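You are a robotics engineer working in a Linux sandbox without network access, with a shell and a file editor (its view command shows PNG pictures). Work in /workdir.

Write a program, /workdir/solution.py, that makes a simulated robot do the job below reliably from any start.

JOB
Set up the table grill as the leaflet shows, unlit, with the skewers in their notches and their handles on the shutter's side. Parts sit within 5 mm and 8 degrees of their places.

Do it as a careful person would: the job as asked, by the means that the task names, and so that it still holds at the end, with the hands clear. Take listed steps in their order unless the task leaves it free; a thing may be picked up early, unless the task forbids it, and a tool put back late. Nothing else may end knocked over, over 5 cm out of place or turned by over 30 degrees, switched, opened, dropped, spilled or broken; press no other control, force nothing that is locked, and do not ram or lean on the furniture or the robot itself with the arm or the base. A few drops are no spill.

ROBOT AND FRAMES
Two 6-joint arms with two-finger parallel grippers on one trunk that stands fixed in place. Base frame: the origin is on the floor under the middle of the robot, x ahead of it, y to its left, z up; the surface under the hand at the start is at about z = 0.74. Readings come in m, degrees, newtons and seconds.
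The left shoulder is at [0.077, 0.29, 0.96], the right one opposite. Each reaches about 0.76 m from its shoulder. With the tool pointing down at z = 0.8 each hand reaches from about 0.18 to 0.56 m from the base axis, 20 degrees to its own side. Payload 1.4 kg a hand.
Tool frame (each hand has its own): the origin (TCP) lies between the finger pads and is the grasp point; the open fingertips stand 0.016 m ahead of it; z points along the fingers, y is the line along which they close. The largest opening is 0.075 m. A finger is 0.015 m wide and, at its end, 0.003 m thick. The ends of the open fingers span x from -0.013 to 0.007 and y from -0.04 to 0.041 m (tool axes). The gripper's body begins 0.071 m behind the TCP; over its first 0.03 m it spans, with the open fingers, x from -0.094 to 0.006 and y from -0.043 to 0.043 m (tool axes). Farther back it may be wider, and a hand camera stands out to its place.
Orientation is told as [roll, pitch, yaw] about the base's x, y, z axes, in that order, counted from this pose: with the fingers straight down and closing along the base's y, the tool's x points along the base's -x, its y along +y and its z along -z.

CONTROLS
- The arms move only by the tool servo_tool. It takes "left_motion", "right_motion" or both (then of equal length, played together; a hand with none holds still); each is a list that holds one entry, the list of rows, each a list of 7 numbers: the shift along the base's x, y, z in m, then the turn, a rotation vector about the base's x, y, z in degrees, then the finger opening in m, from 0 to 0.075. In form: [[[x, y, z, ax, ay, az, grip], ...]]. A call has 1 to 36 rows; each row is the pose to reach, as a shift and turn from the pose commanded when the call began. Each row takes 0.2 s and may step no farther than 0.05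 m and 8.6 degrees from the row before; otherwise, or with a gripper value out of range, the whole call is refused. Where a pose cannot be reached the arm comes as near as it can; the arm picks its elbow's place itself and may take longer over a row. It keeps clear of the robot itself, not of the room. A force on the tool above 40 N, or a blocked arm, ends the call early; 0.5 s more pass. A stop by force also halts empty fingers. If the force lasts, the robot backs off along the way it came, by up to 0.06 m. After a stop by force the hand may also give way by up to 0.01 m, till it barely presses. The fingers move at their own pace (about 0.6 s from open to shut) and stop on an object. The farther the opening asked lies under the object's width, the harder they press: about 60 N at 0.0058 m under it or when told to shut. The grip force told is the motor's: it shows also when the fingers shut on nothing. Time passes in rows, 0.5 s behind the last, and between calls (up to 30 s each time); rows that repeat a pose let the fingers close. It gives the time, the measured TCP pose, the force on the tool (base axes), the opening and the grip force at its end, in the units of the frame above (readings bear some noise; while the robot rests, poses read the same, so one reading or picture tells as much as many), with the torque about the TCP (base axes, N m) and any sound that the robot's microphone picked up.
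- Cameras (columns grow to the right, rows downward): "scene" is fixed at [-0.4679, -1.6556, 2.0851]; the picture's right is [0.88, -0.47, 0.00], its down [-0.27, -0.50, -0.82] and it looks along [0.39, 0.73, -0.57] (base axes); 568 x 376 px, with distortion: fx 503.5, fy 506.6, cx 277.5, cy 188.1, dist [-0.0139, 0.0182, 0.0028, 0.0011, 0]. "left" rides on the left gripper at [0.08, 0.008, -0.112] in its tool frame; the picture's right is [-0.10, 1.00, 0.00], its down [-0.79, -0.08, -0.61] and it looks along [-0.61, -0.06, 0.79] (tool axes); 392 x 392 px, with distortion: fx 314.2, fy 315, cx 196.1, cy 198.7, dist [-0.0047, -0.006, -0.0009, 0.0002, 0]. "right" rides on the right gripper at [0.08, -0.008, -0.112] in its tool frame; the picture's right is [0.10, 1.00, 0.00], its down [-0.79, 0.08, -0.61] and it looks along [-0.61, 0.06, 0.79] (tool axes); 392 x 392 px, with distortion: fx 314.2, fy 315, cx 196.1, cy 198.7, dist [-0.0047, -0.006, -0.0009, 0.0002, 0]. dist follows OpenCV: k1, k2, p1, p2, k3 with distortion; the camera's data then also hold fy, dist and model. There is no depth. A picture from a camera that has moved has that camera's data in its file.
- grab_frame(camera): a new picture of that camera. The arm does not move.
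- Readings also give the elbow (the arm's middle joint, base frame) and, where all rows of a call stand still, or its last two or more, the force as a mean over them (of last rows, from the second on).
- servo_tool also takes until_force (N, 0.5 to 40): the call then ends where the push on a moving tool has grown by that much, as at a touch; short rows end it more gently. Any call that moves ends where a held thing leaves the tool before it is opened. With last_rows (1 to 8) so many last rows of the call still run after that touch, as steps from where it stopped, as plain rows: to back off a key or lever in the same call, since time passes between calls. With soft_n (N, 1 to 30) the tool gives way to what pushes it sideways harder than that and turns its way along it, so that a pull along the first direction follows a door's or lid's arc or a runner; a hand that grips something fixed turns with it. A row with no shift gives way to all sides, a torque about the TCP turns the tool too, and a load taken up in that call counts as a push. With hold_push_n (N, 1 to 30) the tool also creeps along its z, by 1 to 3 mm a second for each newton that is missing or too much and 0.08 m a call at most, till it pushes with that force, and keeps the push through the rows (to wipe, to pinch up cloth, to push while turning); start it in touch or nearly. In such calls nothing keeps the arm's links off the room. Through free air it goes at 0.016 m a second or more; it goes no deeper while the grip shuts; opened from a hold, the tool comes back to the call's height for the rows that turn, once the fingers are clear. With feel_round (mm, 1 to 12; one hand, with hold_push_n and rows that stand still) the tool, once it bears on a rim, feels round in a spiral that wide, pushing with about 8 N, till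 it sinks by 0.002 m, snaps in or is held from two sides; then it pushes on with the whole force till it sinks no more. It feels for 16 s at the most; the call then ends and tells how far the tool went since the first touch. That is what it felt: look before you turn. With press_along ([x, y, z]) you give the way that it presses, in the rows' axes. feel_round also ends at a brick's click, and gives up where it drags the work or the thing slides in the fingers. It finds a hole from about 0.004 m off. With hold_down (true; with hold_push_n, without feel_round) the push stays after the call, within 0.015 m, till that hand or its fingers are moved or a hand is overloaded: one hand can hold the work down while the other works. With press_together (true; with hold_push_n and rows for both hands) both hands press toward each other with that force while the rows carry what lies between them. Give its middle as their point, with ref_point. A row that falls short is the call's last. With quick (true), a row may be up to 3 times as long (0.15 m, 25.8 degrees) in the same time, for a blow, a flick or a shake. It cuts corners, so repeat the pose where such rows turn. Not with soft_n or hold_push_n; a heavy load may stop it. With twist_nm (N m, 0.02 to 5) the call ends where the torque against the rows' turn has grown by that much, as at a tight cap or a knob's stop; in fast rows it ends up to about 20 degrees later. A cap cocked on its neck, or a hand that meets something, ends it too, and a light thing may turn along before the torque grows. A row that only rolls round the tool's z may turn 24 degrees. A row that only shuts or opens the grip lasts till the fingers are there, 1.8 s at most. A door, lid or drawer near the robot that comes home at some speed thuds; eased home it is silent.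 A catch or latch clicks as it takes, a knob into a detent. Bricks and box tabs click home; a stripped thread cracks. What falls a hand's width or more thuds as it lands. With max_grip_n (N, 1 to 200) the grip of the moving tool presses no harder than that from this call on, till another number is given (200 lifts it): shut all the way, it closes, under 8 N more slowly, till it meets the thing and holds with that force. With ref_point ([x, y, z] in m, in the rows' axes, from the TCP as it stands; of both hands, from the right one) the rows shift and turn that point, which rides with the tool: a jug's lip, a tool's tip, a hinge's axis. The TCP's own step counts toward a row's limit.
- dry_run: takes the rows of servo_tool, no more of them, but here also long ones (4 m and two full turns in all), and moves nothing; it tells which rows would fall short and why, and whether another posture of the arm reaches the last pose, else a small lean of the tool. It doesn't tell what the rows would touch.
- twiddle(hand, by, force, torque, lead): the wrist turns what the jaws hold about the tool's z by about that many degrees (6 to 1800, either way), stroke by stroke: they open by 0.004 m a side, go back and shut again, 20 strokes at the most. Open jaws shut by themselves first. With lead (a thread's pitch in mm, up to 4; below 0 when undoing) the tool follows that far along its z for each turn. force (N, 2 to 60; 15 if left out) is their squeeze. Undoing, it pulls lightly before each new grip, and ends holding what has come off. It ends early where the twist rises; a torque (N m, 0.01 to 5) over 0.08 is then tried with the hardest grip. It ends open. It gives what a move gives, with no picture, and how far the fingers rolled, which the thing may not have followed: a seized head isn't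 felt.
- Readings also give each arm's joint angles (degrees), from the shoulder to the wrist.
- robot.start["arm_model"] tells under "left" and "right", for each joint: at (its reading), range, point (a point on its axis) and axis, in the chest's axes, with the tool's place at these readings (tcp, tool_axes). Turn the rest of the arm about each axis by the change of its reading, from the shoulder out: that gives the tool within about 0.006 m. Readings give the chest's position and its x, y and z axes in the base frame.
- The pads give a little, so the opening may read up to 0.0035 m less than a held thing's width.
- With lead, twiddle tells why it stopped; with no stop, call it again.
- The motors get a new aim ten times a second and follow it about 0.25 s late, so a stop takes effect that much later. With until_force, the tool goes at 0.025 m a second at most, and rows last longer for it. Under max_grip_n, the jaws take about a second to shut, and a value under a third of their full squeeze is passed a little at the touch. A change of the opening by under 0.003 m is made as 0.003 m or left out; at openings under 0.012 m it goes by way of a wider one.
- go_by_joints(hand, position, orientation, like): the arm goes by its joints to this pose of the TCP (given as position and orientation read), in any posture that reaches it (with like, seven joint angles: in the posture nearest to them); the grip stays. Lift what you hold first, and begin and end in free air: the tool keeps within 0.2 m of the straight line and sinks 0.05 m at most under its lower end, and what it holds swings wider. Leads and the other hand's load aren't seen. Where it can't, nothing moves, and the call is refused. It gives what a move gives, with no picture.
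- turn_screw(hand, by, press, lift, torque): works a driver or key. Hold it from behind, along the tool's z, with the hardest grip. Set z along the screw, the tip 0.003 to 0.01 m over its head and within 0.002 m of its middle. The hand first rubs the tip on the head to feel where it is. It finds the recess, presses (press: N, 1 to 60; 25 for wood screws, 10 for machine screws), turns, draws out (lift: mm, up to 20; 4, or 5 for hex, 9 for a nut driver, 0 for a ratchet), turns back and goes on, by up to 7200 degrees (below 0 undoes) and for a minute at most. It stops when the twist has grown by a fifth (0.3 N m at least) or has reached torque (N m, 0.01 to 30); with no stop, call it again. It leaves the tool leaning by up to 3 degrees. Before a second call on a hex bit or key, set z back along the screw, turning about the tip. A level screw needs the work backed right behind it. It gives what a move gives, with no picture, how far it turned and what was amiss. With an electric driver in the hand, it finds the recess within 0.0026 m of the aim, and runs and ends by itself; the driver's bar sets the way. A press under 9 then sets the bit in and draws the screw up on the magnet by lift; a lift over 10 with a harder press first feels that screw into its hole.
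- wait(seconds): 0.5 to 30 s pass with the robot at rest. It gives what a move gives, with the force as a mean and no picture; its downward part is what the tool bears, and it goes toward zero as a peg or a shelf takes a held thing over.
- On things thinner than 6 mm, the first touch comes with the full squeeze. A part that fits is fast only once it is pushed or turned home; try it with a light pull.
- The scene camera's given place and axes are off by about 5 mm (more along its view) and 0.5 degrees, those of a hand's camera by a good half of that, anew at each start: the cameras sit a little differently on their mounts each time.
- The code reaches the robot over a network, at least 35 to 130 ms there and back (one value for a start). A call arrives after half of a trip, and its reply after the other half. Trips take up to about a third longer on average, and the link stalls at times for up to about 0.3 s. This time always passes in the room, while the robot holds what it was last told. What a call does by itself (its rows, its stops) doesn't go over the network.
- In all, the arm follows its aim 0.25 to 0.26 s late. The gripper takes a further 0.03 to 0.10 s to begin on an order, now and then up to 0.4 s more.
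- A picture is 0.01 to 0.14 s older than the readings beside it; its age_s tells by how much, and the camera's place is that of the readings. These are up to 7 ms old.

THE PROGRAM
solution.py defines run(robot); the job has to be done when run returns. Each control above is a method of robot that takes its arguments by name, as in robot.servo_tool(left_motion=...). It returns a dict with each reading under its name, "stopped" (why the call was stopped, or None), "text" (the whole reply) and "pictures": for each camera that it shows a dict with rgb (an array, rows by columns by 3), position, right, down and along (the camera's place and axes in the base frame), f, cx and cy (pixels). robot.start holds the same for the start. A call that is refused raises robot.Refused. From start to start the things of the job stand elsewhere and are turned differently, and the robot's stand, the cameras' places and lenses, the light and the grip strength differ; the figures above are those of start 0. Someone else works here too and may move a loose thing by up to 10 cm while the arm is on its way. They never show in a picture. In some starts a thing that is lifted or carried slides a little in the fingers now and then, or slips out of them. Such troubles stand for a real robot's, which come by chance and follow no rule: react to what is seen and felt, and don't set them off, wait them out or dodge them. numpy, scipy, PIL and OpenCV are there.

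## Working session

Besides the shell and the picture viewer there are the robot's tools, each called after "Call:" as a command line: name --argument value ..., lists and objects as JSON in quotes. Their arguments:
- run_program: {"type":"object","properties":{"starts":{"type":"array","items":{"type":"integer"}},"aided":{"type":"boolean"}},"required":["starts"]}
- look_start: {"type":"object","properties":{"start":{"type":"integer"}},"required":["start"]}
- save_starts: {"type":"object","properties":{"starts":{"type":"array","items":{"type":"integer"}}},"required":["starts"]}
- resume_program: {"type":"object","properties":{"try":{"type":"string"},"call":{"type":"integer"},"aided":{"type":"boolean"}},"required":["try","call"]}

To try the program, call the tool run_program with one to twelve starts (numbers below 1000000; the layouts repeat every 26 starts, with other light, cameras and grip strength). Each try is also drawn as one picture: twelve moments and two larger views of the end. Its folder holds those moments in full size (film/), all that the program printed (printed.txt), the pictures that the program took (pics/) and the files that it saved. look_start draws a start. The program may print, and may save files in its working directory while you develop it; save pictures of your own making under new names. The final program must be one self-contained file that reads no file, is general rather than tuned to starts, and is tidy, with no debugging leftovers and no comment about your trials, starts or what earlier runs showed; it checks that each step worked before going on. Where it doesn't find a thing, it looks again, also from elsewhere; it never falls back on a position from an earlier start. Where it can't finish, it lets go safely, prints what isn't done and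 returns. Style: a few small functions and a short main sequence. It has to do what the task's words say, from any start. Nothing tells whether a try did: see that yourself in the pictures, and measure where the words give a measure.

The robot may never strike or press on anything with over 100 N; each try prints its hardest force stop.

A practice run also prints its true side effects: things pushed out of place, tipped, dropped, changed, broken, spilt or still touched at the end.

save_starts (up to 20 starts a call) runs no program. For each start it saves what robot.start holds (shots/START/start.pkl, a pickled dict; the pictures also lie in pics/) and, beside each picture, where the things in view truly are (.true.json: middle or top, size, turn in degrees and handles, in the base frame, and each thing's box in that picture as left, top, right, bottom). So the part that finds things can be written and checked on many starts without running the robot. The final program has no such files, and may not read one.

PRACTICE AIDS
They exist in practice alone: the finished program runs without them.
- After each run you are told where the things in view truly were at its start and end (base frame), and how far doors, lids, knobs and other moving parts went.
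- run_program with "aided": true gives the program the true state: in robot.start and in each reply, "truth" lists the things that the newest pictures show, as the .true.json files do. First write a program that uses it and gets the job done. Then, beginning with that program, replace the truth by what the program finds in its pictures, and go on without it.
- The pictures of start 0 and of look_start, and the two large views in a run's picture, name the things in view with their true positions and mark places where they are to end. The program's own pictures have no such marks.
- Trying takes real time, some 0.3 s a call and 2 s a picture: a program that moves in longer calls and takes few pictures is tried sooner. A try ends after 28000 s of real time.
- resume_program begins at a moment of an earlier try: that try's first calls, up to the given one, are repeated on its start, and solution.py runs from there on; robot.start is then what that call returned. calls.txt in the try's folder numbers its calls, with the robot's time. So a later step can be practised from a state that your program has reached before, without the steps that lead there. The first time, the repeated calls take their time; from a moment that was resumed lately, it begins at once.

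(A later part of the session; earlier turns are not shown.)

```bash
cd /workdir; cat src/e_find.py src/f_bench.py
```

```text
# ---------------------------------------------------------------- finding things

CELL = 3 * MM
WORK_PLACE = (-0.48, 0.42, -0.268, 0.32)  # x from, x to, y from, y to, seen from where the grill is first found
SKEWERS = ('chicken', 'leek')
# What each kind looks like from above: its height, and patches (colour, weight, x from, x to, y from, y to).


def patch(colour, length, width):
    """A rectangle of one colour with none of that colour round it."""
    x, y = length / 2, width / 2
    sides = (-x, x, y + 4, y + 12), (-x, x, -y - 12, -y - 4), (x + 4, x + 12, -y, y), (-x - 12, -x - 4, -y, y)
    return [(colour, 1, -x, x, -y, y)] + [(colour, weight, *side) for weight, side in zip((-.3, -.3, -.2, -.2), sides)]


HANDLE = [(AMBER, 0.2, -98, -72, -4, 4), (AMBER, -0.1, -98, -72, 9, 17), (AMBER, -0.1, -98, -72, -17, -9)]
PATTERNS = {
    'leaflet': (4, [(PALE, 1, -210, 210, 3, 15), (PALE, -0.8, -210, 210, -15, -3), (PALE, -0.2, 216, 250, 3, 15),
                    (PALE, -0.2, -250, -216, 3, 15)]),
    'pan': (6, patch(PALE, 196, 72) + [(DARK, 0.15, -15, 15, -8, 8)]),
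    'platter': (5, patch(PALE, 188, 258)),
    'grate': (4, patch(DARK, 108, 95)),
    'rail': (23, patch(PALE, 258, 8)),
    'charcoal': (12, patch(DARK, 82, 24)),
    'chicken': (13, patch(RED, 72, 26) + HANDLE),
    'leek': (13, patch(GREEN, 70, 28) + HANDLE),
    'holder': (14, patch(AMBER, 70, 32) + [(RED, 0.8, -35, 35, -16, 16)]),
    'shutter': (6, patch(RED, 56, 45)),  # lying flat
}


def from_above(shots, frame, extent, height, screens, images):
    """The shots' images blended on a level plane in the frame, and where any of them shows it."""
    x, y = np.meshgrid(np.arange(*extent[:2], CELL), np.arange(*extent[2:], CELL), indexing='ij')
    points = apply(frame, np.stack([x, y, np.full(x.shape, height)], -1))
    total, weights = 0, 0
    for shot in shots:
        eye = shot.eye
        local = apply(inv(eye), points)
        pixels, distance = project(shot.picture, local), norm(local, axis=-1)
        seen = lookup(shot.free, pixels) & (local[..., Z] > 0)
        for boxes, pose in screens:
            seen[seen] = ~hidden(apply(inv(pose), points[seen]), (inv(pose) @ eye)[:3, 3], boxes)
        weight = seen * ((eye[Z, 3] - points[..., Z]) / distance) ** 8 / distance ** 2
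        total, weights = total + weight * lookup(images(shot), pixels), weights + weight
    return np.float32(total / (weights + 1e-9)), weights > 0


def matches(maps, patches, frame, extent, angles, count):
    """The best places of a pattern in the maps, each as a score and a pose."""
    reach = int(np.hypot(*np.abs([p[2:] for p in patches]).reshape(-1, 2, 2).max((0, 2))) * MM / CELL) + 1
    u, v = np.mgrid[-reach:reach + 1, -reach:reach + 1] * CELL / MM
    scores = np.zeros((len(angles),) + maps.shape[1:], np.float32)
    for score, angle in zip(scores, angles):
        x, y, kernels = u * np.cos(angle) + v * np.sin(angle), v * np.cos(angle) - u * np.sin(angle), {}
        for colour, weight, x0, x1, y0, y1 in patches:
            inside = (np.minimum(np.minimum(x - x0, x1 - x), np.minimum(y - y0, y1 - y)) * MM / CELL + 0.5).clip(0, 1)
            kernels[colour] = kernels.get(colour, 0) + weight * inside / inside.sum()
        for colour, kernel in kernels.items():
            score += cv2.filter2D(maps[colour], -1, np.float32(kernel), borderType=cv2.BORDER_CONSTANT)
    best, which = scores.max(0), scores.argmax(0)
    peaks = np.argwhere(best == maximum_filter(best, 7))
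    return [(best[i, j], frame @ shift(extent[0] + i * CELL, extent[2] + j * CELL) @ turn(Z, angles[which[i, j]]))
            for i, j in peaks[np.argsort(-best[tuple(peaks.T)])[:count]]]


def grill_guesses(shot):
    """Places where bright strips look like the grill's rim."""
    frame, extent = shift(z=TABLE), (0.1, 0.8, -0.45, 0.75)
    light, seen = from_above([shot], frame, extent, 0.1, [], lambda shot: np.log(shot.tones.sum(-1) + 3))
    fine, coarse = (cv2.GaussianBlur(light, (0, 0), s) / (cv2.GaussianBlur(np.float32(seen), (0, 0), s) + 1e-6) for s in (1.3, 5))
    ridges = ((fine - coarse) / 0.06).clip(-1, 1) * seen
    rim = [(0, 0.35, -130, 130, 50, 66), (0, 0.35, -130, 130, -66, -50), (0, 0.15, 114, 130, -38, 38),
           (0, 0.15, -130, -114, -38, 38)]
    return matches(ridges[None], rim, frame, extent, np.arange(-180, 0, 4) * DEG, 4)


def detect(shots, site, wanted, screens, extent=WORK_PLACE):
    """The likeliest poses of the wanted things (a list of kinds) on the table, each with its kind and score."""
    found = []
    for kind in filter(wanted.count, PATTERNS):
        height, patches = PATTERNS[kind]
        maps, seen = from_above(shots, site, extent, height * MM, screens, lambda shot: shot.colours)
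        angles = np.zeros(1) if kind == 'leaflet' else np.arange(0, 360 if kind in SKEWERS else 180, 3) * DEG
        if kind == 'leaflet':
            maps[..., :int((0.14 - WORK_PLACE[2]) / CELL)] = 0  # it stands behind the grill
        for score, pose in matches(maps, patches, site, extent, angles, 30):
            points = apply(pose, SHAPES[kind].skin * (0.8, 0.5, 1))
            taken = [(k, p) for k, p, _ in found if k != 'platter' or kind not in SKEWERS]
            if score > 0.3 and [k for k, *_ in found].count(kind) < wanted.count(kind) and not any(
                    covers(*other, points) > 0.15 for other in taken):
                found.append((kind, pose, score))
    return found


def covers(kind, pose, points):
    """The share of the points that lie over a thing; a leaflet's picture reaches far behind it."""
    bounds = SHAPES[kind].bounds[:2] + (((-0.05, 0.05), (0, 0.4)) if kind == 'leaflet' else 0)
    local = apply(inv(pose), points)[:, :2]
    return np.mean(((local > bounds[:, 0]) & (local < bounds[:, 1])).all(1))


# ---------------------------------------------------------------- the robot at its work place

PARKED = np.array([0, -25, 95, 84, 0, 0]) * DEG
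KIT = ['leaflet', 'platter', 'holder', 'pan'] + 2 * ['grate', 'rail', 'leek'] + 3 * ['chicken'] + 4 * ['charcoal']
# How closely each kind comes to rest at its place.
RESTING = {
    'shutter': six((0.9, 0.8, 0.3), (1.5, 0.3, 0.8)),
    'pan': six((1.5, 1.5, 0.3), (0.3, 0.3, 0.7)),
    'grate': six((1.5, 1, 0.3), (0.3, 0.3, 1)),
    'charcoal': six((7, 7, 0.01), (0.01, 0.01, 9)),
    'rail': six((2, 0.5, 0.3), (2, 0.2, 0.3)),
    'chicken': six((2, 1, 0.5), (5, 0.4, 0.7)),
}
RESTING['leek'] = RESTING['chicken']


def lying(pose):
    """The doubt, in its own axes, about a thing that rests on something level and whose pose is known roughly."""
    up = pose[Z, :3] ** 2
    return six(5 - 4.7 * up, 0.3 + 4.7 * up)


LYING = lying(np.eye(4))


class Bench:
    """Both arms and all the things that they have found."""

    def __init__(self, robot):
        self.arms = [Arm(robot, side) for side in ('left', 'right')]
        self.grill, self.site, self.things, self.failed_grips, self.dropped = None, None, [], [], set()
        for arm in self.arms:
            arm.find_fingertips(arm.lens)

    def obstacles(self, arm, without=None):
        fixed = [(SHAPES['trunk'], np.eye(4)), (SHAPES['shoulders'], np.eye(4))]
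        fixed += [(SHAPES['hand'], other.pose_for(BELIEF.values, PARKED)) for other in self.arms if other is not arm]
        if not self.grill:
            return fixed + [(SHAPES['unknown'], np.eye(4))]
        site = self.grill.pose if self.site is None else self.site
        fixed += [(SHAPES['grill'], self.grill.pose), (SHAPES['beyond'], site)] + [(SHAPES['unsurveyed'], site)] * (not self.things)
        return fixed + [(thing.shape, thing.pose) for thing in self.things if thing not in (without, arm.held)]

    def screens(self):
        """What hides the table from the cameras."""
        return [(SHAPES['trunk'].boxes, shift(0.012)), (self.grill.shape.bounds[None], self.grill.pose)]

    def nearest_arm(self, thing):
        return min(self.arms, key=lambda arm: norm(thing.middle - arm.foot.base[:3, 3]))

    def go(self, arm, joints):
        """Takes an arm to these joint angles, once the other one is out of the way."""
        for other in self.arms:
            if other is not arm and norm(other.joints - PARKED) > 0.1:
                other.play(route(other, PARKED, self.obstacles(other)))
        arm.play(route(arm, joints, self.obstacles(arm)), 0.7 if arm.held else 1.0)

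    def best_look(self, arm, tools, worth):
        """A shot from that one of the tool's poses which is worth most; None if none is worth anything."""
        joints = arm.joints_for(tools[arm.slack(tools) > 3 * DEG][:350])
        joints = joints[arm_room(arm, joints, self.obstacles(arm)) > 0.022]
        if len(joints):
            ranks = worth(arm.pose_for(BELIEF.values, joints)) * np.exp(-0.06 * norm(joints - arm.joints, axis=1))
            if ranks.max() > 0:
                self.go(arm, joints[ranks.argmax()])
                return arm.look()

    def look_at(self, arm, thing, distances=(0.15, 0.33), near=None, unlike=()):
        """A telling shot of a thing: from close to the tool's pose near, if given, and from other sides than unlike."""
        if near is None:
            tools = viewpoints(thing.middle + RNG.normal(size=(50, 3)) * (0.02, 0.02, 0), *distances)
        else:
            moves = RNG.uniform((-1, -1, 0, -1, -1, -1), 1, (350, 6)) * six((90, 90, 100), 20) * RNG.uniform(size=(350, 1))
            tools = shift(*near[:3, 3]) @ twist(moves) @ shift(*-near[:3, 3]) @ near
        screens = [(SHAPES['trunk'].boxes, np.eye(4))] + [(other.shape.cores, other.pose) for other in [self.grill]
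                                                          if other is not thing]

        def worth(tools):
            away = 0 if near is None else norm(untwist(inv(near) @ tools) / six(200, 60), axis=1)
            eyes = (tools @ inv(arm.pose) @ arm.camera.pose)[:, :3, 3]
            apart = np.prod([np.minimum(norm(eyes - shot.eye[:3, 3], axis=1), 0.13) for shot in unlike], 0)
            return precision(arm, tools, thing, screens) * np.exp(-away) * apart
        shot = self.best_look(arm, tools, worth)
        if not shot:
            raise Trouble('no way to look at the %s' % thing.kind)
        return shot

    def sight(self, shot, thing, pose=None):
        return shot.sight(thing, [self.grill] + self.things, pose)

    def locate(self, shot, thing, least=0.5, leeways=()):
        return shot.locate(thing, [self.grill] + self.things, least, leeways) >= least

    def check_grill(self, shot):
        """Refines the grill's place and the arm's calibration; tells whether the shot agrees with them."""
        count = len(self.sight(shot, self.grill).points)
        return count < 60 or self.locate(shot, self.grill, 0.6, [LYING] * (count > 200)) or count < 200

    def find_grill(self):
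        """Makes sure of the grill's place; searches for it if it is not there."""
        arm = max(self.arms, key=lambda arm: norm(arm.joints - PARKED))
        if self.grill and any(self.locate(self.look_at(arm, self.grill, (0.25, 0.45)), self.grill, 0.68, [LYING]) for _ in range(2)):
            return
        known, self.grill = self.grill, None
        grill = known or Thing('grill', np.eye(4), LYING)
        for attempt in range(12):
            arm = self.arms[attempt % 3 == 1]
            spot = np.array([(0.5, 0.1, 0.82), (0.5, -0.05, 0.82), (0.42, 0.35, 0.82)][attempt % 3])
            area = spot + RNG.normal(size=(60, 3)) * (0.06, 0.1, 0)
            shot = self.best_look(arm, viewpoints(spot + RNG.normal(size=(50, 3)) * 0.03, 0.27, 0.42), lambda tools: np.sqrt(
                in_sight(arm, tools, area, [])).mean(1) * (abs(tools[:, Y, 3]) < 0.34))
            if shot and self.recognise_grill(shot, grill):
                self.site = grill.pose if self.site is None else self.site
                return
        self.grill = known
        raise Trouble('the grill was not found')

    def recognise_grill(self, shot, grill):
        """Whether the shot shows the grill and closer looks bear it out."""
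        spread = np.diag(six((20, 20, 12), (3, 3, 5)) ** 2)
        guesses = [(*fit([shot.sight(grill, pose=pose)], spread), pose) for _, pose in grill_guesses(shot)]
        move, _, share, pose = max(guesses, key=lambda guess: guess[2])
        pose, before = pose @ twist(move), (grill.base, BELIEF.values.copy(), BELIEF.spread.copy())
        grill.put(shift(*pose[:2, 3], TABLE) @ turn(Z, np.arctan2(pose[Y, X], pose[X, X])), six((50, 50, 0.1), (0.1, 0.1, 20)))
        if share >= 0.7 and len(shot.sight(grill).points) > 600 and shot.locate(grill, least=0.7, start=pose) >= 0.7:
            self.grill = grill
            if all(self.locate(self.look_at(shot.arm, grill, (0.22, 0.4)), grill, 0.68) for _ in range(2)):
                return True
        self.grill, (grill.base, BELIEF.values, BELIEF.spread) = None, before
        return False

    def calibrate(self, arm):
        """The last of two shots of the grill that agree; while they do not, the arm's errors are learnt afresh."""
        for _ in range(4):
            before = BELIEF.values.copy(), BELIEF.spread.copy()
            if all(self.locate(shot := self.look_at(arm, self.grill, (0.22, 0.45)), self.grill, 0.68) for _ in range(2)):
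                return shot
            BELIEF.values, BELIEF.spread = before
            BELIEF.fade(arm.offsets, OFFSETS)
        raise Trouble('the %s camera does not see the grill where it is' % arm.side)

    def survey(self, wanted):
        """Looks over the whole work place until the wanted kinds of things are found there."""
        x, y = combinations(np.arange(-0.46, 0.41, 0.025), np.arange(-0.26, 0.29, 0.025))
        spots, shots = apply(self.site, np.c_[x, y, np.full(len(x), 0.01)])[(y < 0.21) | (x < -0.25)], []
        spots = spots[box_distance(apply(inv(self.grill.pose), spots), self.grill.shape.bounds[None])[:, 0] > 0.015]
        for enough in (0.55, 0.75, 0.9):
            seen = np.zeros(len(spots))
            for arm in sorted(self.arms, key=lambda arm: -norm(arm.joints - PARKED)):
                self.sweep(arm, spots, seen, enough, shots)
            found = detect(shots, self.site, wanted, self.screens())
            if len(found) == len(wanted):
                break
        return found, shots

    def sweep(self, arm, spots, seen, enough, shots):
        """Takes shots until the arm's side of the spots has been seen well enough."""
        mine = norm(spots - arm.foot.base[:3, 3], axis=1) < norm(spots - arm.foot.base[:3, 3] * (1, -1, 1), axis=1) + 0.04

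        def gain(tools):
            return (in_sight(arm, tools, spots[mine], self.screens()).clip(0, enough) - seen[mine]).clip(0).sum(1) - 1.5
        if not any(shot.arm is arm for shot in shots) and mine.sum() > 20:
            shots.append(self.calibrate(arm))
        for _ in range(10):
            open_spots = spots[mine & (seen < enough)]
            shot = len(open_spots) and self.best_look(arm, viewpoints(open_spots, 0.24, 0.44), gain)
            if not shot:
                return
            self.check_grill(shot)
            np.maximum(seen, in_sight(arm, arm.pose[None], spots, self.screens())[0], out=seen)
            shots.append(shot)

    def find_things(self):
        """Finds all that lies on the table, afresh. The shutter stands in its holder, unless it was dropped and lies flat."""
        kept = [thing for thing in self.things if thing.carrier is self.grill or thing.kind == 'leaflet']
        wanted = Counter(KIT + ['shutter'] * ('shutter' in self.dropped)) - Counter(thing.kind for thing in kept)
        found, shots = self.survey(list(wanted.elements()))
        self.things = list(kept)
        for kind, pose, _ in found:
            if kind in (*SKEWERS, 'shutter') and any(covers(*other[:2], pose[None, :3, 3]) for other in found if other[0] == 'platter'):
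                pose = shift(z=4 * MM) @ pose
            if kind == 'shutter':  # the edge that faces the robot is taken for its top
                pose = pose @ turn(Z, np.pi * (pose[X, Y] < 0)) @ shift(0, 22.5 * MM, 3 * MM) @ turn(X, 90 * DEG)
            self.things.append(Thing(kind, pose @ turn(X, -30 * DEG * (kind == 'leaflet')), lying(pose)))
        for thing in self.things[len(kept):]:
            if thing.kind != 'leaflet':
                self.locate(max(shots, key=lambda shot: len(shot.sight(thing, [self.grill]).points) / norm(
                    shot.eye[:3, 3] - thing.middle) ** 0.5), thing, 0.55)
        if not any(thing.kind == 'shutter' for thing in self.things):
            self.things += [Thing('shutter', shift(z=4 * MM), RESTING['shutter'], thing) for thing in self.things
                            if thing.kind == 'holder']
```

```bash
cd /workdir; cat src/g_grip.py
```

```text
# ---------------------------------------------------------------- choosing a grip

PAD = np.array([0.5, 0, 11]) * MM  # the spot on the fingers that is set on the part
# For each kind its grips: places along the part, height, roll and turn of the jaws, width between them, and a cost.
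# The dearest are those for a part that has fallen over or is far away, and for a rail that serves as a rake.
GRIPS = {
    'shutter': [((0,), 41, 0, 0, 6, 0), ((0,), 36, 0, 90, 56, 4)],
    'pan': [((0,), 15, 0, 0, 5.4, 0), ((0,), 15, 0, 90, 36, 0.5)],
    'grate': [((0,), 16, 0, 0, 7.2, 0), ((0,), 16, 0, 90, 31, 0.5)],
    'charcoal': [((0,), 11, 0, 0, 25, 0), ((-24, 24), 11, 0, 0, 24, 0.6), ((-34, 34), 11, 0, 0, 22, 4)],
    'rail': [((0,), 16, 0, 0, 9, 0.3), ((-22, 22), 18, 0, 0, 9, 0), ((-66, 66), 12, 0, 0, 9, 6), ((-110, 110), 12, 0, 0, 9, 9)],
    'chicken': [((0,), 11.5, 0, 0, 28, 0), ((-23, 25), 11.5, 0, 0, 28, 0.7), ((0,), 10.5, -90, 0, 22, 3),
                ((-92, -78), 10.5, 0, 0, 9, 6)],
}
GRIPS['leek'] = GRIPS['chicken']
ROUND = ('charcoal', *SKEWERS)  # leaning jaws right other parts as they shut; these stay as they lie
NEVER = 50  # the cost of what is not to be tried
BACK = 0.06  # how far before the grip the hand stops to look


Grips = namedtuple('Grips', 'spots holds widths costs awkward')


@lru_cache(maxsize=None)
def grips(kind):
    """Each grip's spot on the part, the tool's pose at that spot, the part's width there, and the grip's costs:
    at any rate, and for setting the part into the grill."""
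    rows = [(x, z, roll, yaw + flip, lean, tilt, width, cost + (tilt / 40) ** 2 * (1 + (tilt < 0)) + (lean / 18) ** 2,
             (kind in SKEWERS) * (30 * (width < 25) + (max(abs(tilt) - 25, 0) / 10) ** 2 + (lean / 15) ** 2))
            for xs, z, roll, yaw, width, cost in GRIPS[kind] for x in xs for flip in (0, 180)
            for lean in (range(-40, 41, 10) if kind in ROUND else [0]) for tilt in range(-40, 56, 5)]
    x, z, roll, yaw, lean, tilt, *rest = (np.array(rows) * (MM, MM, DEG, DEG, DEG, DEG, MM, 1, 1)).T
    return Grips(shift(x, 0, z) @ turn(X, roll) @ turn(Z, yaw), turn(X, lean) @ turn(Y, -tilt) @ DOWN @ shift(*-PAD), *rest)


@lru_cache(maxsize=None)
def releases(kind, in_grill):
    """Poses in which a part may be let go, seen from its place, and their costs."""
    if kind == 'shutter':
        lean, depth = np.array([(6, 14), (9, 12), (12, 9), (15, 7), (18, 5)]).T
        poses = shift(0, 4.7 * MM, (28.4 - depth) * MM) @ turn(X, lean * DEG) @ shift(y=-3 * MM)
        return poses, (lean / 12) ** 2
    if kind == 'rail' and in_grill:
        lean, depth = combinations(np.arange(-12, 25, 4), (7, 10))
        depth = np.minimum(depth, 70 / (abs(lean) + 1)) * MM
        poses = shift(z=13.4 * MM - depth / 2) @ turn(X, lean * DEG) @ shift(z=-depth / 2)
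        return poses, (lean / 8) ** 2 + 0.7 * (depth < 8 * MM)
    most, ease = (32, 16) if kind in SKEWERS else (12, 9 if kind == 'charcoal' else 5)
    lean, drop = combinations(np.linspace(-most, most, 7 + 4 * (kind in SKEWERS)), np.array((1, 4, 8, 13, 20)) - 2 * (kind == 'charcoal'))
    shape = SHAPES[kind]
    poses = shift(y=-shape.middle[Z] * lean * DEG * (kind == 'charcoal')) @ shape.rolled(lean * DEG)  # it rolls back as it settles
    sunk = 0 if kind in SKEWERS and in_grill else -shape.lowest(poses)
    return shift(z=drop * MM + sunk) @ poses, (lean / ease) ** 2 + (drop / 6) ** 2


class Stop:
    """The ways to have the hand at one end of a carry; in the table of their costs, rows are grips and columns variants.

    For rows and columns, ways gives the tool's poses, where it comes from, its openings and further costs.
    Reach and clearance are checked only for the ways that come into question.
    """

    def __init__(self, arm, part, pose, costs, ways, obstacles, wanted):
        self.arm, self.part, self.pose, self.ways, self.obstacles, self.wanted = arm, part, pose, ways, obstacles, wanted
        self.costs, self.checked, self.least = np.float32(costs), np.zeros(costs.shape, bool), costs.min(1)

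    def best(self, grip):
        """The tool's pose, where it comes from and its opening, in the grip's cheapest variant."""
        return [values[0] for values in self.ways([grip], [self.costs[grip].argmin()])[:3]]

    def check(self, totals):
        """Whether the best way has been checked, given each grip's cost for the whole carry; if not, more ways are."""
        if self.checked[totals.argmin(), self.costs[totals.argmin()].argmin()]:
            return True
        ranks = np.where(self.checked, np.inf, self.costs + np.float32(totals - self.least)[:, None]).ravel()
        count = min(48 + self.checked.sum() // 3, 1500, np.sum(~self.checked))
        batch = np.unravel_index(np.argpartition(ranks, count - 1)[:count], self.costs.shape)
        tools, approaches, openings, costs = self.ways(*batch)
        slack, room = self.arm.slack(tools) / DEG, np.full(count, self.wanted)
        for share in np.linspace(0, 1, 8) ** 2:
            good = np.flatnonzero((slack > 0) & (room > self.wanted - 5 * MM))
            poses = shift(*share * approaches[good].T) @ tools[good]
            room[good] = np.minimum(room[good], hand_room(poses, openings[good], self.obstacles) - (self.arm.slack(poses) < 0))
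        lack = (self.wanted - room) / (5 * MM)
        self.costs[batch] += np.where((slack > 0) & (lack < 1), costs + (1 - slack / 8).clip(0) ** 2 + 4 * lack ** 2, NEVER)
        self.checked[batch], self.least = True, self.costs.min(1)
        return False


def pick_stop(bench, arm, part, pose):
    """Ways to take a part that lies at the pose, with jaws that may come askew or leaning."""
    spots, holds, widths, costs, _ = grips(part.kind)
    leans, skews = ([0], range(-50, 51, 10)) if part.kind in ROUND else (range(-24, 25, 8), range(-20, 21, 10))
    cramped = part.kind == 'charcoal' and part.carrier is not None  # in the grill, a narrow or shallow grip may be the only one
    lean, skew, spare, short = combinations(leans, *[(skews, (8, 16), [0]), ((-10, 0, 10), (5, 8), (0, 4, 7))][cramped])
    slants, failed = turn(Z, skew * DEG) @ turn(X, lean * DEG), inv(np.reshape(bench.failed_grips, (-1, 1, 4, 4)))
    floor = part.shape.lowest(pose) + min(4 * MM, abs(pose[Z, :3]) @ part.shape.size / 5)  # how low the tips may go

    def ways(rows, columns):
        tools = pose @ spots[rows] @ slants[columns] @ holds[rows] @ shift(z=-short[columns] * MM)
        openings = (widths[rows] / np.cos(skew * DEG)[columns] + (spare + 0.4 * abs(skew))[columns] * MM).clip(0, OPEN)
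        downward = np.stack(np.broadcast_arrays(5.5 * MM, openings / 2 + 2.5 * MM, TIP), -1) * abs(tools[:, Z, :3])
        rise = (floor - tools[:, Z, 3] + downward.sum(-1)).clip(0, np.minimum(widths[rows] / 5, 5 * MM + widths[rows] / 50))
        tools = shift(z=rise) @ tools
        alike = sum(np.exp(-norm(untwist(back @ tools) / six(25, 20), axis=-1) ** 2) for back in failed)
        return tools, -BACK * tools[:, :3, Z], openings, (rise / (4 * MM)) ** 2 + 2 * alike
    costs = costs[:, None] + (lean / 12) ** 2 + (skew / 12) ** 2 + 0.3 * (spare < 16) + (spare < 8) + (short / 4) ** 2
    return Stop(arm, part, pose, costs, ways, bench.obstacles(arm, part) + [(Shape(part.shape.cores / MM), pose)], (5.5 - cramped) * MM)


def load_stop(bench, arm, part, place, poses, approaches, spares, costs):
    """Ways to bring a part to one of the poses: as it is held, or else in each of its grips. The grill is the stop's frame."""
    if part is arm.held:
        holds, widths, extra = (inv(part.pose) @ arm.pose)[None], np.array([arm.width + 1.5 * MM]), np.zeros(1)
    else:
        spots, holds, widths, _, extra = grips(part.kind)
        holds, extra = spots @ holds, extra * (place[Z, 3] > TABLE + 0.01)

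    def ways(rows, columns):
        return poses[columns] @ holds[rows], approaches[columns], widths[rows] + spares[columns], 0
    return Stop(arm, part, inv(bench.grill.pose) @ place, extra[:, None] + costs, ways, bench.obstacles(arm, part), 4 * MM)


def place_stop(bench, arm, part, place):
    """Ways to let a part go at a place."""
    poses, costs = releases(part.kind, place[Z, 3] > TABLE + 0.01)
    if part.kind not in SKEWERS:
        poses, costs = np.vstack([poses, poses @ turn(Z, np.pi)]), np.r_[costs, costs]
    poses, spares = place @ np.vstack([poses, poses]), np.repeat((4, 10), len(poses)) * MM
    slant = {'shutter': 1, 'charcoal': 0.5}.get(part.kind, 0)
    rises = (slant * poses[:, :3, Z] + (0, 0, 1 - slant)) * np.maximum(TABLE + 0.115 - poses[:, Z, 3], 0.03)[:, None]
    return load_stop(bench, arm, part, place, poses, rises, spares, np.r_[costs + (2 if part.kind in SKEWERS else 0.4), costs])


def cheapest(plans, limit=NEVER):
    """The cheapest plan's cost, its first carry and the grip for that. A plan is a list of carries, a carry of stops."""
    while True:
        totals = [[sum(stop.least for stop in carry) for carry in plan] for plan in plans]
        costs = [sum(map(np.min, total)) + 4 * (len(total) - 1) for total in totals]
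        best = np.argmin(costs)
        if costs[best] >= NEVER == limit:
            raise Trouble('no way to handle the %s' % plans[0][0][0].part.kind)
        if costs[best] >= limit:
            return np.inf, None, None
        if all([stop.check(total) for carry, total in zip(plans[best], totals[best]) for stop in carry]):
            return costs[best], plans[best][0], totals[best][0].argmin()
```

```bash
cd /workdir; cat src/h_hand.py
```

```text
# ---------------------------------------------------------------- taking and placing

# The leaflet's steps: each part's kind and its place, seen from the grill.
STEPS = ([('shutter', shift(0, -70.2 * MM, 16.6 * MM)), ('pan', shift(0, 0, 20.5 * MM))]
         + [('grate', shift(x * MM, 0, 46 * MM)) for x in (-57.5, 57.5)]
         + [('charcoal', shift(x * MM, y * MM, 51.3 * MM)) for y in (23.5, -23.5) for x in (-56, 56)]
         + [('rail', shift(0, y * MM, 86.6 * MM)) for y in (43, -43)]
         + [(kind, shift(x * MM, 0.7 * MM, 95.6 * MM) @ turn(Z, 90 * DEG)) for kind, x in zip(3 * SKEWERS, range(-88, 89, 44))])
# How a part is fed into its guides, one corner first: the height of their mouth and how deep the corner dips; then,
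# along x and y, the part's slant, how far it first keeps off the low side, and how far it is then pressed towards it.
GUIDES = {
    'shutter': (45, 4, (8, 0), (3, 0), (3.5, 0)),
    'pan': (46, 6, (3, 8), (4, 4), (6, 6)),
    'grate': (100, 6, (0, 7), (0, 4), (0, 5)),
    'rail': (100, 3.5, (0, 14), (0, 3.5), (0, 6.5)),
}
ASTRAY = six(4, 4), six(10, 10)  # how far a part may lie from where it was put
TUMBLED = six((7, 7, 6), (0, 10, 15))  # the same for charcoal that may lie on top of something
SQUEEZE = {'chicken': 10, 'leek': 10, 'charcoal': 30}  # newtons; the other parts bear the full grip


def free_spots(bench, part, count):
    """Places in easy reach where a part may be set down for a new grip: on the table or, the pan, across the grill."""
    x, y, yaw = RNG.uniform((*WORK_PLACE[::2], -np.pi), (*WORK_PLACE[1::2], np.pi), (4000, 3)).T
    spots = bench.site @ shift(x, y) @ turn(Z, yaw)
    reach = np.min([norm(spots[:, :2, 3] - arm.foot.base[:2, 3], axis=1) for arm in bench.arms], 0)
    spots = spots[(reach < 0.54) & (spots[:, X, 3] > 0.26)]
    room = elbow_room(part.shape, spots, bench.obstacles(bench.arms[0], part))
    room *= apply(inv(bench.site) @ spots, part.shape.foot)[..., Y].min(1) > WORK_PLACE[2] + 0.03
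    order = np.argsort(-room.clip(0, 0.022), kind='stable')
    rim = bench.grill.pose @ shift(np.array((-0.06, 0, 0.06)), 0, 0.1) @ turn(Z, 90 * DEG)
    return np.vstack([rim[:3 * (part.kind == 'pan')], spots[order[room[order] > 0.01]]])[:count]


def plan_carry(bench, parts, place):
    """The first carry of the best way to get one of the parts to the place, and the grip for it."""
    ends = {arm: place_stop(bench, arm, parts[0], place) for arm in bench.arms}
    picks = [pick_stop(bench, arm, part, part.pose) for part in parts for arm in bench.arms]
    plans = [[(pick, ends[pick.arm])] for pick in picks]
    if cheapest(plans, 7)[0] > 7 and parts[0].kind != 'shutter':
        _, (easiest,), _ = cheapest([[(pick,)] for pick in picks])
        for spot in free_spots(bench, easiest.part, 12):
            firsts = [(pick, place_stop(bench, pick.arm, pick.part, spot)) for pick in picks if pick.part is easiest.part]
            seconds = [(pick_stop(bench, arm, easiest.part, spot), ends[arm]) for arm in bench.arms]
            plans += itertools.product(firsts, seconds)
    return cheapest(plans)[1:]


def lifted(tool, pose):
    """The tool's pose once it has lifted a part at this pose clear of the table or of the grill."""
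    return shift(z=0.04 if pose[Z, 3] < TABLE + 0.01 else max(TABLE + 0.115 - pose[Z, 3], 0.04)) @ tool


def find_again(bench, shot, part, doubt=1 / 8):
    """Finds a part near where it was, unless the shot cannot show it. The shutter is told best by its holder."""
    was, thing = part.middle, part.carrier or part
    if len(bench.sight(shot, part).points) < 20:
        found = bench.check_grill(shot)
    elif thing is bench.grill:
        found = bench.check_grill(shot) and (part.kind == 'charcoal' or bench.locate(shot, part))
    else:
        BELIEF.widen(thing.slots, doubt * lying(thing.pose))
        found = bench.locate(shot, thing, 0.6, [3 * lying(thing.pose)]) and (thing is part or bench.locate(shot, part))
    if not found or norm(part.middle - was) > 0.02:
        raise Trouble('the %s is not where it was' % part.kind)


def reach_for(bench, pick, grip):
    """Brings the open hand before a part and looks closely; tells whether there is still room for the grip."""
    arm, part, doubt = pick.arm, pick.part, 1 / 2
    tool, _, opening = pick.best(grip)
    way = inv(pick.pose) @ tool @ shift(z=-np.array([0, 0.01, 0.025, BACK]))
    planned = hand_room(part.pose @ way, opening, bench.obstacles(arm)).min()
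    if in_sight(arm, part.pose @ way[-1:], part.middle[None], [(bench.grill.shape.cores, bench.grill.pose)]) < 1.1:
        find_again(bench, bench.look_at(arm, part), part, doubt)
        doubt = 1 / 8
    arm.set_grip(opening)
    bench.go(arm, arm.joints_for(part.pose @ way[-1]))
    shot = arm.look()
    find_again(bench, shot, part, doubt)
    for other in bench.things:
        if other is not part and other.carrier is None and other.kind != 'leaflet' and hand_room(
                tool[None], opening, [(other.shape, other.pose)])[0] < 0.015 and len(bench.sight(shot, other).points) > 50:
            bench.locate(shot, other, 0.7, [lying(other.pose)])
    room = hand_room(part.pose @ way, opening, bench.obstacles(arm)).min()
    return room > min(planned - 0.5 * MM, 3.5 * MM) and arm.slack(part.pose @ way).min() > -DEG


def take(bench, pick, grip, squeeze):
    """Grips the part before the hand, unless its width shows that it has rolled on its side."""
    arm, part, grasp = pick.arm, pick.part, inv(pick.pose) @ pick.best(grip)[0]
    spot, hold, width, *_ = (table[grip] for table in grips(part.kind))
    bench.failed_grips.append(part.pose @ grasp)
    for back in (0.025, 0.008):
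        if arm.move(part.pose @ grasp @ shift(z=-back)) > 8 * MM:
            raise Trouble('something is in the way to the %s' % part.kind)
        if back > 0.01:
            find_again(bench, arm.look(), part)
    if arm.move(part.pose @ grasp) > 5 * MM:
        raise Trouble('the fingers did not get round the %s' % part.kind)
    pose, opening = turn(Y, untwist(inv(arm.pose) @ part.pose @ grasp)[3 + Y]) @ inv(hold), arm.grip
    pose[:3, 3] = (inv(arm.pose) @ part.pose @ spot)[:3, 3] * (1, 0, 1)
    arm.set_grip(0, max_grip_n=squeeze or SQUEEZE.get(part.kind, 200))
    if part.kind in SKEWERS and not part.carrier and 16 * MM < arm.width < 22 * MM < 0.85 * width:
        arm.set_grip(opening)
        arm.move(arm.pose @ shift(z=-BACK))
        pose = shift(z=3.5 * MM) @ part.pose @ part.shape.rolled(90 * DEG)
        part.put(pose, lying(pose))
        return False
    if not 0.9 * width - 4 * MM < arm.width < width + 6 * MM:
        raise Trouble('the %s was not gripped well' % part.kind)
    arm.held, part.origin = part, part.pose
    part.put(pose @ inv(spot), six(0.3, 0.5) if part.kind in GUIDES else six(0.6, 1.5), arm)
    BELIEF.widen(part.slots, sliding(part, 1.5, 1.2))
    return True


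def seize(bench, plan, squeeze=None):
    """Grips a part as planned, and plans again if a close look calls for it; returns the carry's stops and its grip."""
    for _ in range(4):
        (pick, end), grip = plan()
        if reach_for(bench, pick, grip) and take(bench, pick, grip, squeeze):
            return pick, end, grip
    raise Trouble('no room to grip the %s' % pick.part.kind)


def pick_up(bench, plan):
    """Grips a part and lifts it; at full stretch the lift leans towards the arm's foot."""
    pick, end, grip = seize(bench, plan)
    arm, origin = pick.arm, pick.part.origin
    up = lifted(arm.pose, origin)
    inward = unit((arm.foot.base - up)[:2, 3]) * (origin[Z, 3] < TABLE + 0.01 and arm.slack(up) < 5 * DEG)
    arm.move(shift(*12 * MM * inward) @ up)
    bench.failed_grips.pop()
    return pick, end, grip


def sliding(part, millimetres, degrees):
    """The doubt about a held part that may slide and swivel between the pads; a round one may also roll and slew.

    Its distance from the camera gets little of it: the camera can hardly tell that.
    """
    across, depth = part.base[Y, :3] ** 2, (SIGHT_LINE @ part.base[:3, :3]) ** 2
    return six((1.1 - across - depth) * millimetres, np.maximum(across, 0.5 * (part.kind in ROUND)) * degrees)


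def look_with_load(bench, shot):
    """Finds how the held part lies between the pads, and where the grill is."""
    part = shot.arm.held
    bench.locate(shot, part, 0.5, [sliding(part, 3.5, 4), sliding(part, 7, 12)])
    if not bench.check_grill(shot):
        raise Trouble('the grill is not where it was')


def entry(part, release, sides, share):
    """The poses that feed a part into its guides, low towards the sides and with a share of its full slant."""
    mouth, dip, slant, off, press = (np.array(measure) * MM for measure in GUIDES[part.kind])
    up = np.r_[np.where(slant, share * sides * np.tan(slant / MM * DEG), release[:2, Z]), 1]
    slanted = release @ twist(np.r_[0, 0, 0, np.cross((0, 0, 1), up @ release[:3, :3])])
    slanted = shift(-0.1 * release[X, 3], 0, mouth - dip - apply(slanted, part.shape.foot)[:, Z].min()) @ slanted
    level = shift(-0.1 * release[X, 3], 0, max(mouth - dip - 2 * MM - apply(release, part.shape.foot)[:, Z].max(), 0)) @ release
    off, press = np.multiply((-off, press), min(share, 1) * sides)
    return np.array([shift(*off, dip + 5 * MM) @ slanted, shift(*off) @ slanted, shift(*press) @ slanted, shift(*press) @ level])


def way_in(bench, arm, release):
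    """The poses of the held part, seen from the grill, from just over its place to within its guides, if it has any."""
    part = arm.held
    if part.kind not in GUIDES or norm(release[:2, 3]) > 0.08 or release[Z, 3] > (GUIDES[part.kind][0] + 20) * MM:
        return [shift(z=5 * MM) @ release]

    def cost(choice):
        tools = bench.grill.pose @ entry(part, release, *choice) @ inv(part.pose) @ arm.pose
        room, slack = hand_room(tools, arm.width, bench.obstacles(arm)).min(), arm.slack(tools).min()
        return max(4 - room / MM, 0) ** 2 + 2 * max(2 - slack / DEG, 0) ** 2 + 12 * abs(choice[1] - 1) + RNG.uniform()
    choices = itertools.product(np.array([(1, 1), (1, -1), (-1, 1), (-1, -1)]), (1, 0.6, 0.2, 1.4, 1.8))
    choice = min(choices, key=cost)
    log('  entry', choice)
    return entry(part, release, *choice)


def lower(bench, arm, release, rise):
    """Takes the held part down to a pose seen from the grill; tells whether it got there."""
    def aim(pose):
        return bench.grill.pose @ pose @ inv(arm.held.pose) @ arm.pose

    def miss(pose):
        return apply(inv(bench.grill.pose) @ arm.held.pose, arm.held.shape.foot) - apply(pose, arm.held.shape.foot)
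    (first, *inside), way = way_in(bench, arm, release), rise @ bench.grill.pose[:3, :3] / rise[Z]
    bench.go(arm, arm.joints_for(aim(shift(*way * max(release[Z, 3] + rise[Z] - first[Z, 3], 0.025)) @ first)))
    arm.move(aim(shift(*way * 0.018) @ first))
    look_with_load(bench, arm.look())
    for height in (7 * MM, 0):
        if arm.move(aim(shift(*way * height) @ first)) > 8 * MM:
            return False
    if inside:
        arm.move(*map(aim, inside), pace=0.08, touch=True)
        log('  inside', miss(inside[-1]).mean(0) * 1000, 'top %.1f' % (miss(inside[-1])[:, Z].max() * 1000))
        if miss(inside[-1])[:, Z].mean() > 6 * MM:
            return False
    for pose in shift(z=np.arange(0, (inside or [first])[-1][Z, 3] - release[Z, 3] + 1e-6, 0.018)[::-1]) @ release:
        arm.move(aim(pose), pace=0.25, touch=True)
        if miss(pose)[:, Z].mean() > 6 * MM:
            return False
    BELIEF.widen(arm.held.slots, sliding(arm.held, 0.3, 2 * (arm.held.kind in SKEWERS)))
    look_with_load(bench, arm.look())
    log('  bottom', arm.held.kind, miss(release).mean(0) * 1000, 'top %.1f' % (miss(release)[:, Z].max() * 1000))
    for _ in range(3):
        off = miss(release).mean(0) * (1, arm.held.kind not in GUIDES, 0)
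        if arm.held.kind in ('rail', *ROUND) and 1.2 * MM < norm(off) < 6 * MM > miss(release)[:, Z].max():
            arm.aim = None
            arm.move(shift(*bench.grill.pose[:3, :3] @ -off) @ arm.pose)
            log('  nudged', miss(release).mean(0) * 1000)
    leeway = 5 if inside else 2.5 if arm.held.kind in ROUND and arm.held.middle[Z] > TABLE + 0.05 else 10
    return miss(release)[:, Z].max() < 6 * MM and norm(miss(release).mean(0)[:2]) < leeway * MM


def put(bench, arm, places, limit=NEVER):
    """Brings the held part to the handiest of the places, seen from the grill, and lets it go."""
    part = arm.held

    def plan():
        cost, (stop,), _ = cheapest([[(place_stop(bench, arm, part, place),)] for place in bench.grill.pose @ places])
        if cost > limit:
            raise Trouble('the %s lies awkwardly in the hand' % part.kind)
        return stop.pose, *stop.best(0)
    for _ in range(4):
        place, tool, rise, opening = plan()
        on_table = place[Z, 3] < 5 * MM
        look_with_load(bench, arm.look() if on_table else bench.look_at(arm, bench.grill, near=shift(*rise) @ tool))
        place, tool, rise, opening = plan()
        release = inv(bench.grill.pose) @ tool @ inv(arm.pose) @ part.pose
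        log('  release', s6(inv(place) @ release), 'opening %.0f' % (opening * 1000))
        if lower(bench, arm, release, rise):
            return let_go(bench, arm, place @ turn(Z, np.pi * (release[X, :2] @ place[X, :2] < 0)), opening, rise)
        arm.move(shift(*rise * min((TABLE + 0.125 - part.pose[Z, 3]) / rise[Z], 1)) @ arm.pose)
    raise Trouble('the %s does not go into its place' % part.kind)


def shove(bench, part, place):
    """Moves a stick of charcoal that lies close to its place the rest of the way, barely raising it."""
    def plan():
        return cheapest([[(pick_stop(bench, arm, part, part.pose), pick_stop(bench, arm, part, bench.grill.pose @ place))]
                         for arm in bench.arms])[1:]
    place = place @ turn(Z, np.pi * (part.base[X, X] < 0))
    pick, end, grip = seize(bench, plan, SHOVE[0])
    arm, (_, rise, opening), up = pick.arm, pick.best(grip), shift(z=SHOVE[1])
    goal = bench.grill.pose @ place @ inv(part.pose) @ arm.pose
    arm.move(up @ arm.pose, up @ goal, goal, pace=0.1)
    for _ in range(3):
        log('  shoved', (arm.pose - goal)[:3, 3] * 1000)
        if norm((arm.pose - goal)[:2, 3]) > MM:
            arm.move(goal)
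    bench.failed_grips.pop()
    let_go(bench, arm, place, opening, rise)


SHOVE = [10, 2 * MM]


def let_go(bench, arm, place, opening, rise):
    part, arm.held = arm.held, None
    part.inspected = False
    if place[Z, 3] > 5 * MM:
        part.put(place, RESTING[part.kind], bench.grill)
    else:
        part.put(bench.grill.pose @ place, LYING)
    arm.set_grip(opening)
    arm.move(shift(*rise) @ arm.pose)
    arm.set_grip(OPEN if hand_room(arm.pose[None], OPEN, bench.obstacles(arm))[0] > 5 * MM else opening)
    if seated(part):
        inspect(bench, arm, part)


def inspect(bench, arm, part):
    """Finds where a part has come to rest in the grill, from more sides if that does not seem to be its place."""
    place, shots, sights = part.base, [], []
    rolls = part.shape.rolled(np.array((-45, 45, 90)) * DEG) if part.kind in SKEWERS else ()
    leeways, method = ([TUMBLED] * (not seated(part)), fit_charcoal) if part.kind == 'charcoal' else (ASTRAY, fit)
    for _ in range(4):
        shots.append(bench.look_at(arm, part, unlike=shots))
        if bench.check_grill(shots[-1]):
            sights.append(bench.sight(shots[-1], part, bench.grill.pose @ place))
            move, left, share, _ = fit_with_leeway(sights, np.diag(RESTING[part.kind] ** 2), leeways, rolls, method)
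            log('  inspect', part.kind, '%.2f' % share, s6(twist(move)))
            part.put(place @ twist(move), np.sqrt(np.diag(left)) + six(0.5, 0.3), bench.grill)
            if len(sights) > (part.kind in ROUND) and seated(part) and share > 0.85 - 0.1 * len(sights) or (
                    len(sights) >= 3 and share > 0.55):
                part.inspected = True
                return
    bench.things.remove(part)
    raise Trouble('the %s is not where it was put' % part.kind)


def likeliest_charcoal(bench, shots, level):
    """Of all the poses in which a stick of charcoal could rest in the grill, the one that the shots bear out best."""
    stick, spread = SimpleNamespace(shape=SHAPES['charcoal']), np.diag(RESTING['charcoal'] ** 2)
    x, y, z, yaw = combinations(np.linspace(-0.096, 0.096, 9), (-0.024, 0, 0.024), (0, 0.02), np.arange(0, 180, 30) * DEG)
    poses = level @ shift(x, y, z) @ turn(Z, yaw)
    poses = poses[(abs(elbow_room(stick.shape, poses, bench.obstacles(bench.arms[0])) + 2 * MM) < 4 * MM)
                  & (abs(apply(inv(level) @ poses, stick.shape.foot)[..., :2]).max(1) < (0.125, 0.06)).all(1)]
    fits = [(*fit_charcoal([bench.sight(shot, stick, pose) for shot in shots], spread), pose) for pose in poses]
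    move, _, share, pose = max(fits, key=lambda fit: fit[2])
    return [pose @ twist(move)] * (share > 0.55)


def search_grill(bench, kind, place):
    """Looks in the grill, at the height of its place, for a part that is missing from the table."""
    arm, level, shots = bench.nearest_arm(bench.grill), bench.grill.pose @ shift(z=place[Z, 3]), []
    screens = [(thing.shape.cores, thing.pose) for thing in [bench.grill, *bench.things] if bench.grill in (thing, thing.carrier)]
    for x in (-0.07, 0, 0.07):
        spots = apply(level, RNG.uniform((x - 0.04, -0.04, 0.012), (x + 0.04, 0.04, 0.012), (60, 3)))
        shot = bench.best_look(arm, viewpoints(spots, 0.16, 0.3), lambda tools: in_sight(arm, tools, spots, screens).mean(1))
        if not (shot and bench.check_grill(shot)):
            raise Trouble('no clear view into the grill')
        shots.append(shot)
    if kind == 'charcoal':
        found = likeliest_charcoal(bench, shots, level)
    else:
        found = [pose for _, pose, _ in detect(shots, level, [kind], screens, (-0.13, 0.13, -0.07, 0.07))]
    log('SEARCH', kind, *map(s6, inv(bench.grill.pose) @ np.reshape(found, (-1, 4, 4))))
    for pose in found:
        bench.things.append(Thing(kind, inv(bench.grill.pose) @ pose, LYING, bench.grill))
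        inspect(bench, arm, bench.things[-1])


def seated(part, places=STEPS):
    """Whether a part sits at one of the places that are meant for its kind."""
    if getattr(part.carrier, 'kind', None) != 'grill':
        return False
    poses = inv([place for kind, place in places if kind == part.kind]) @ inv(part.carrier.pose) @ part.pose
    along = poses[:, X, X] if part.kind in SKEWERS else abs(poses[:, X, X])
    askew, tilt = (4, 5) if part.kind in GUIDES else (6.5, 30 if part.kind == 'charcoal' else 20)
    off = norm(apply(poses, part.shape.middle[None])[:, 0] - part.shape.middle, axis=1)
    return np.any((off < min(3.8 + 0.3 * part.corrections, 5) * MM) & (along > np.cos(askew * DEG)) & (poses[:, Z, Z] > np.cos(tilt * DEG)))
```

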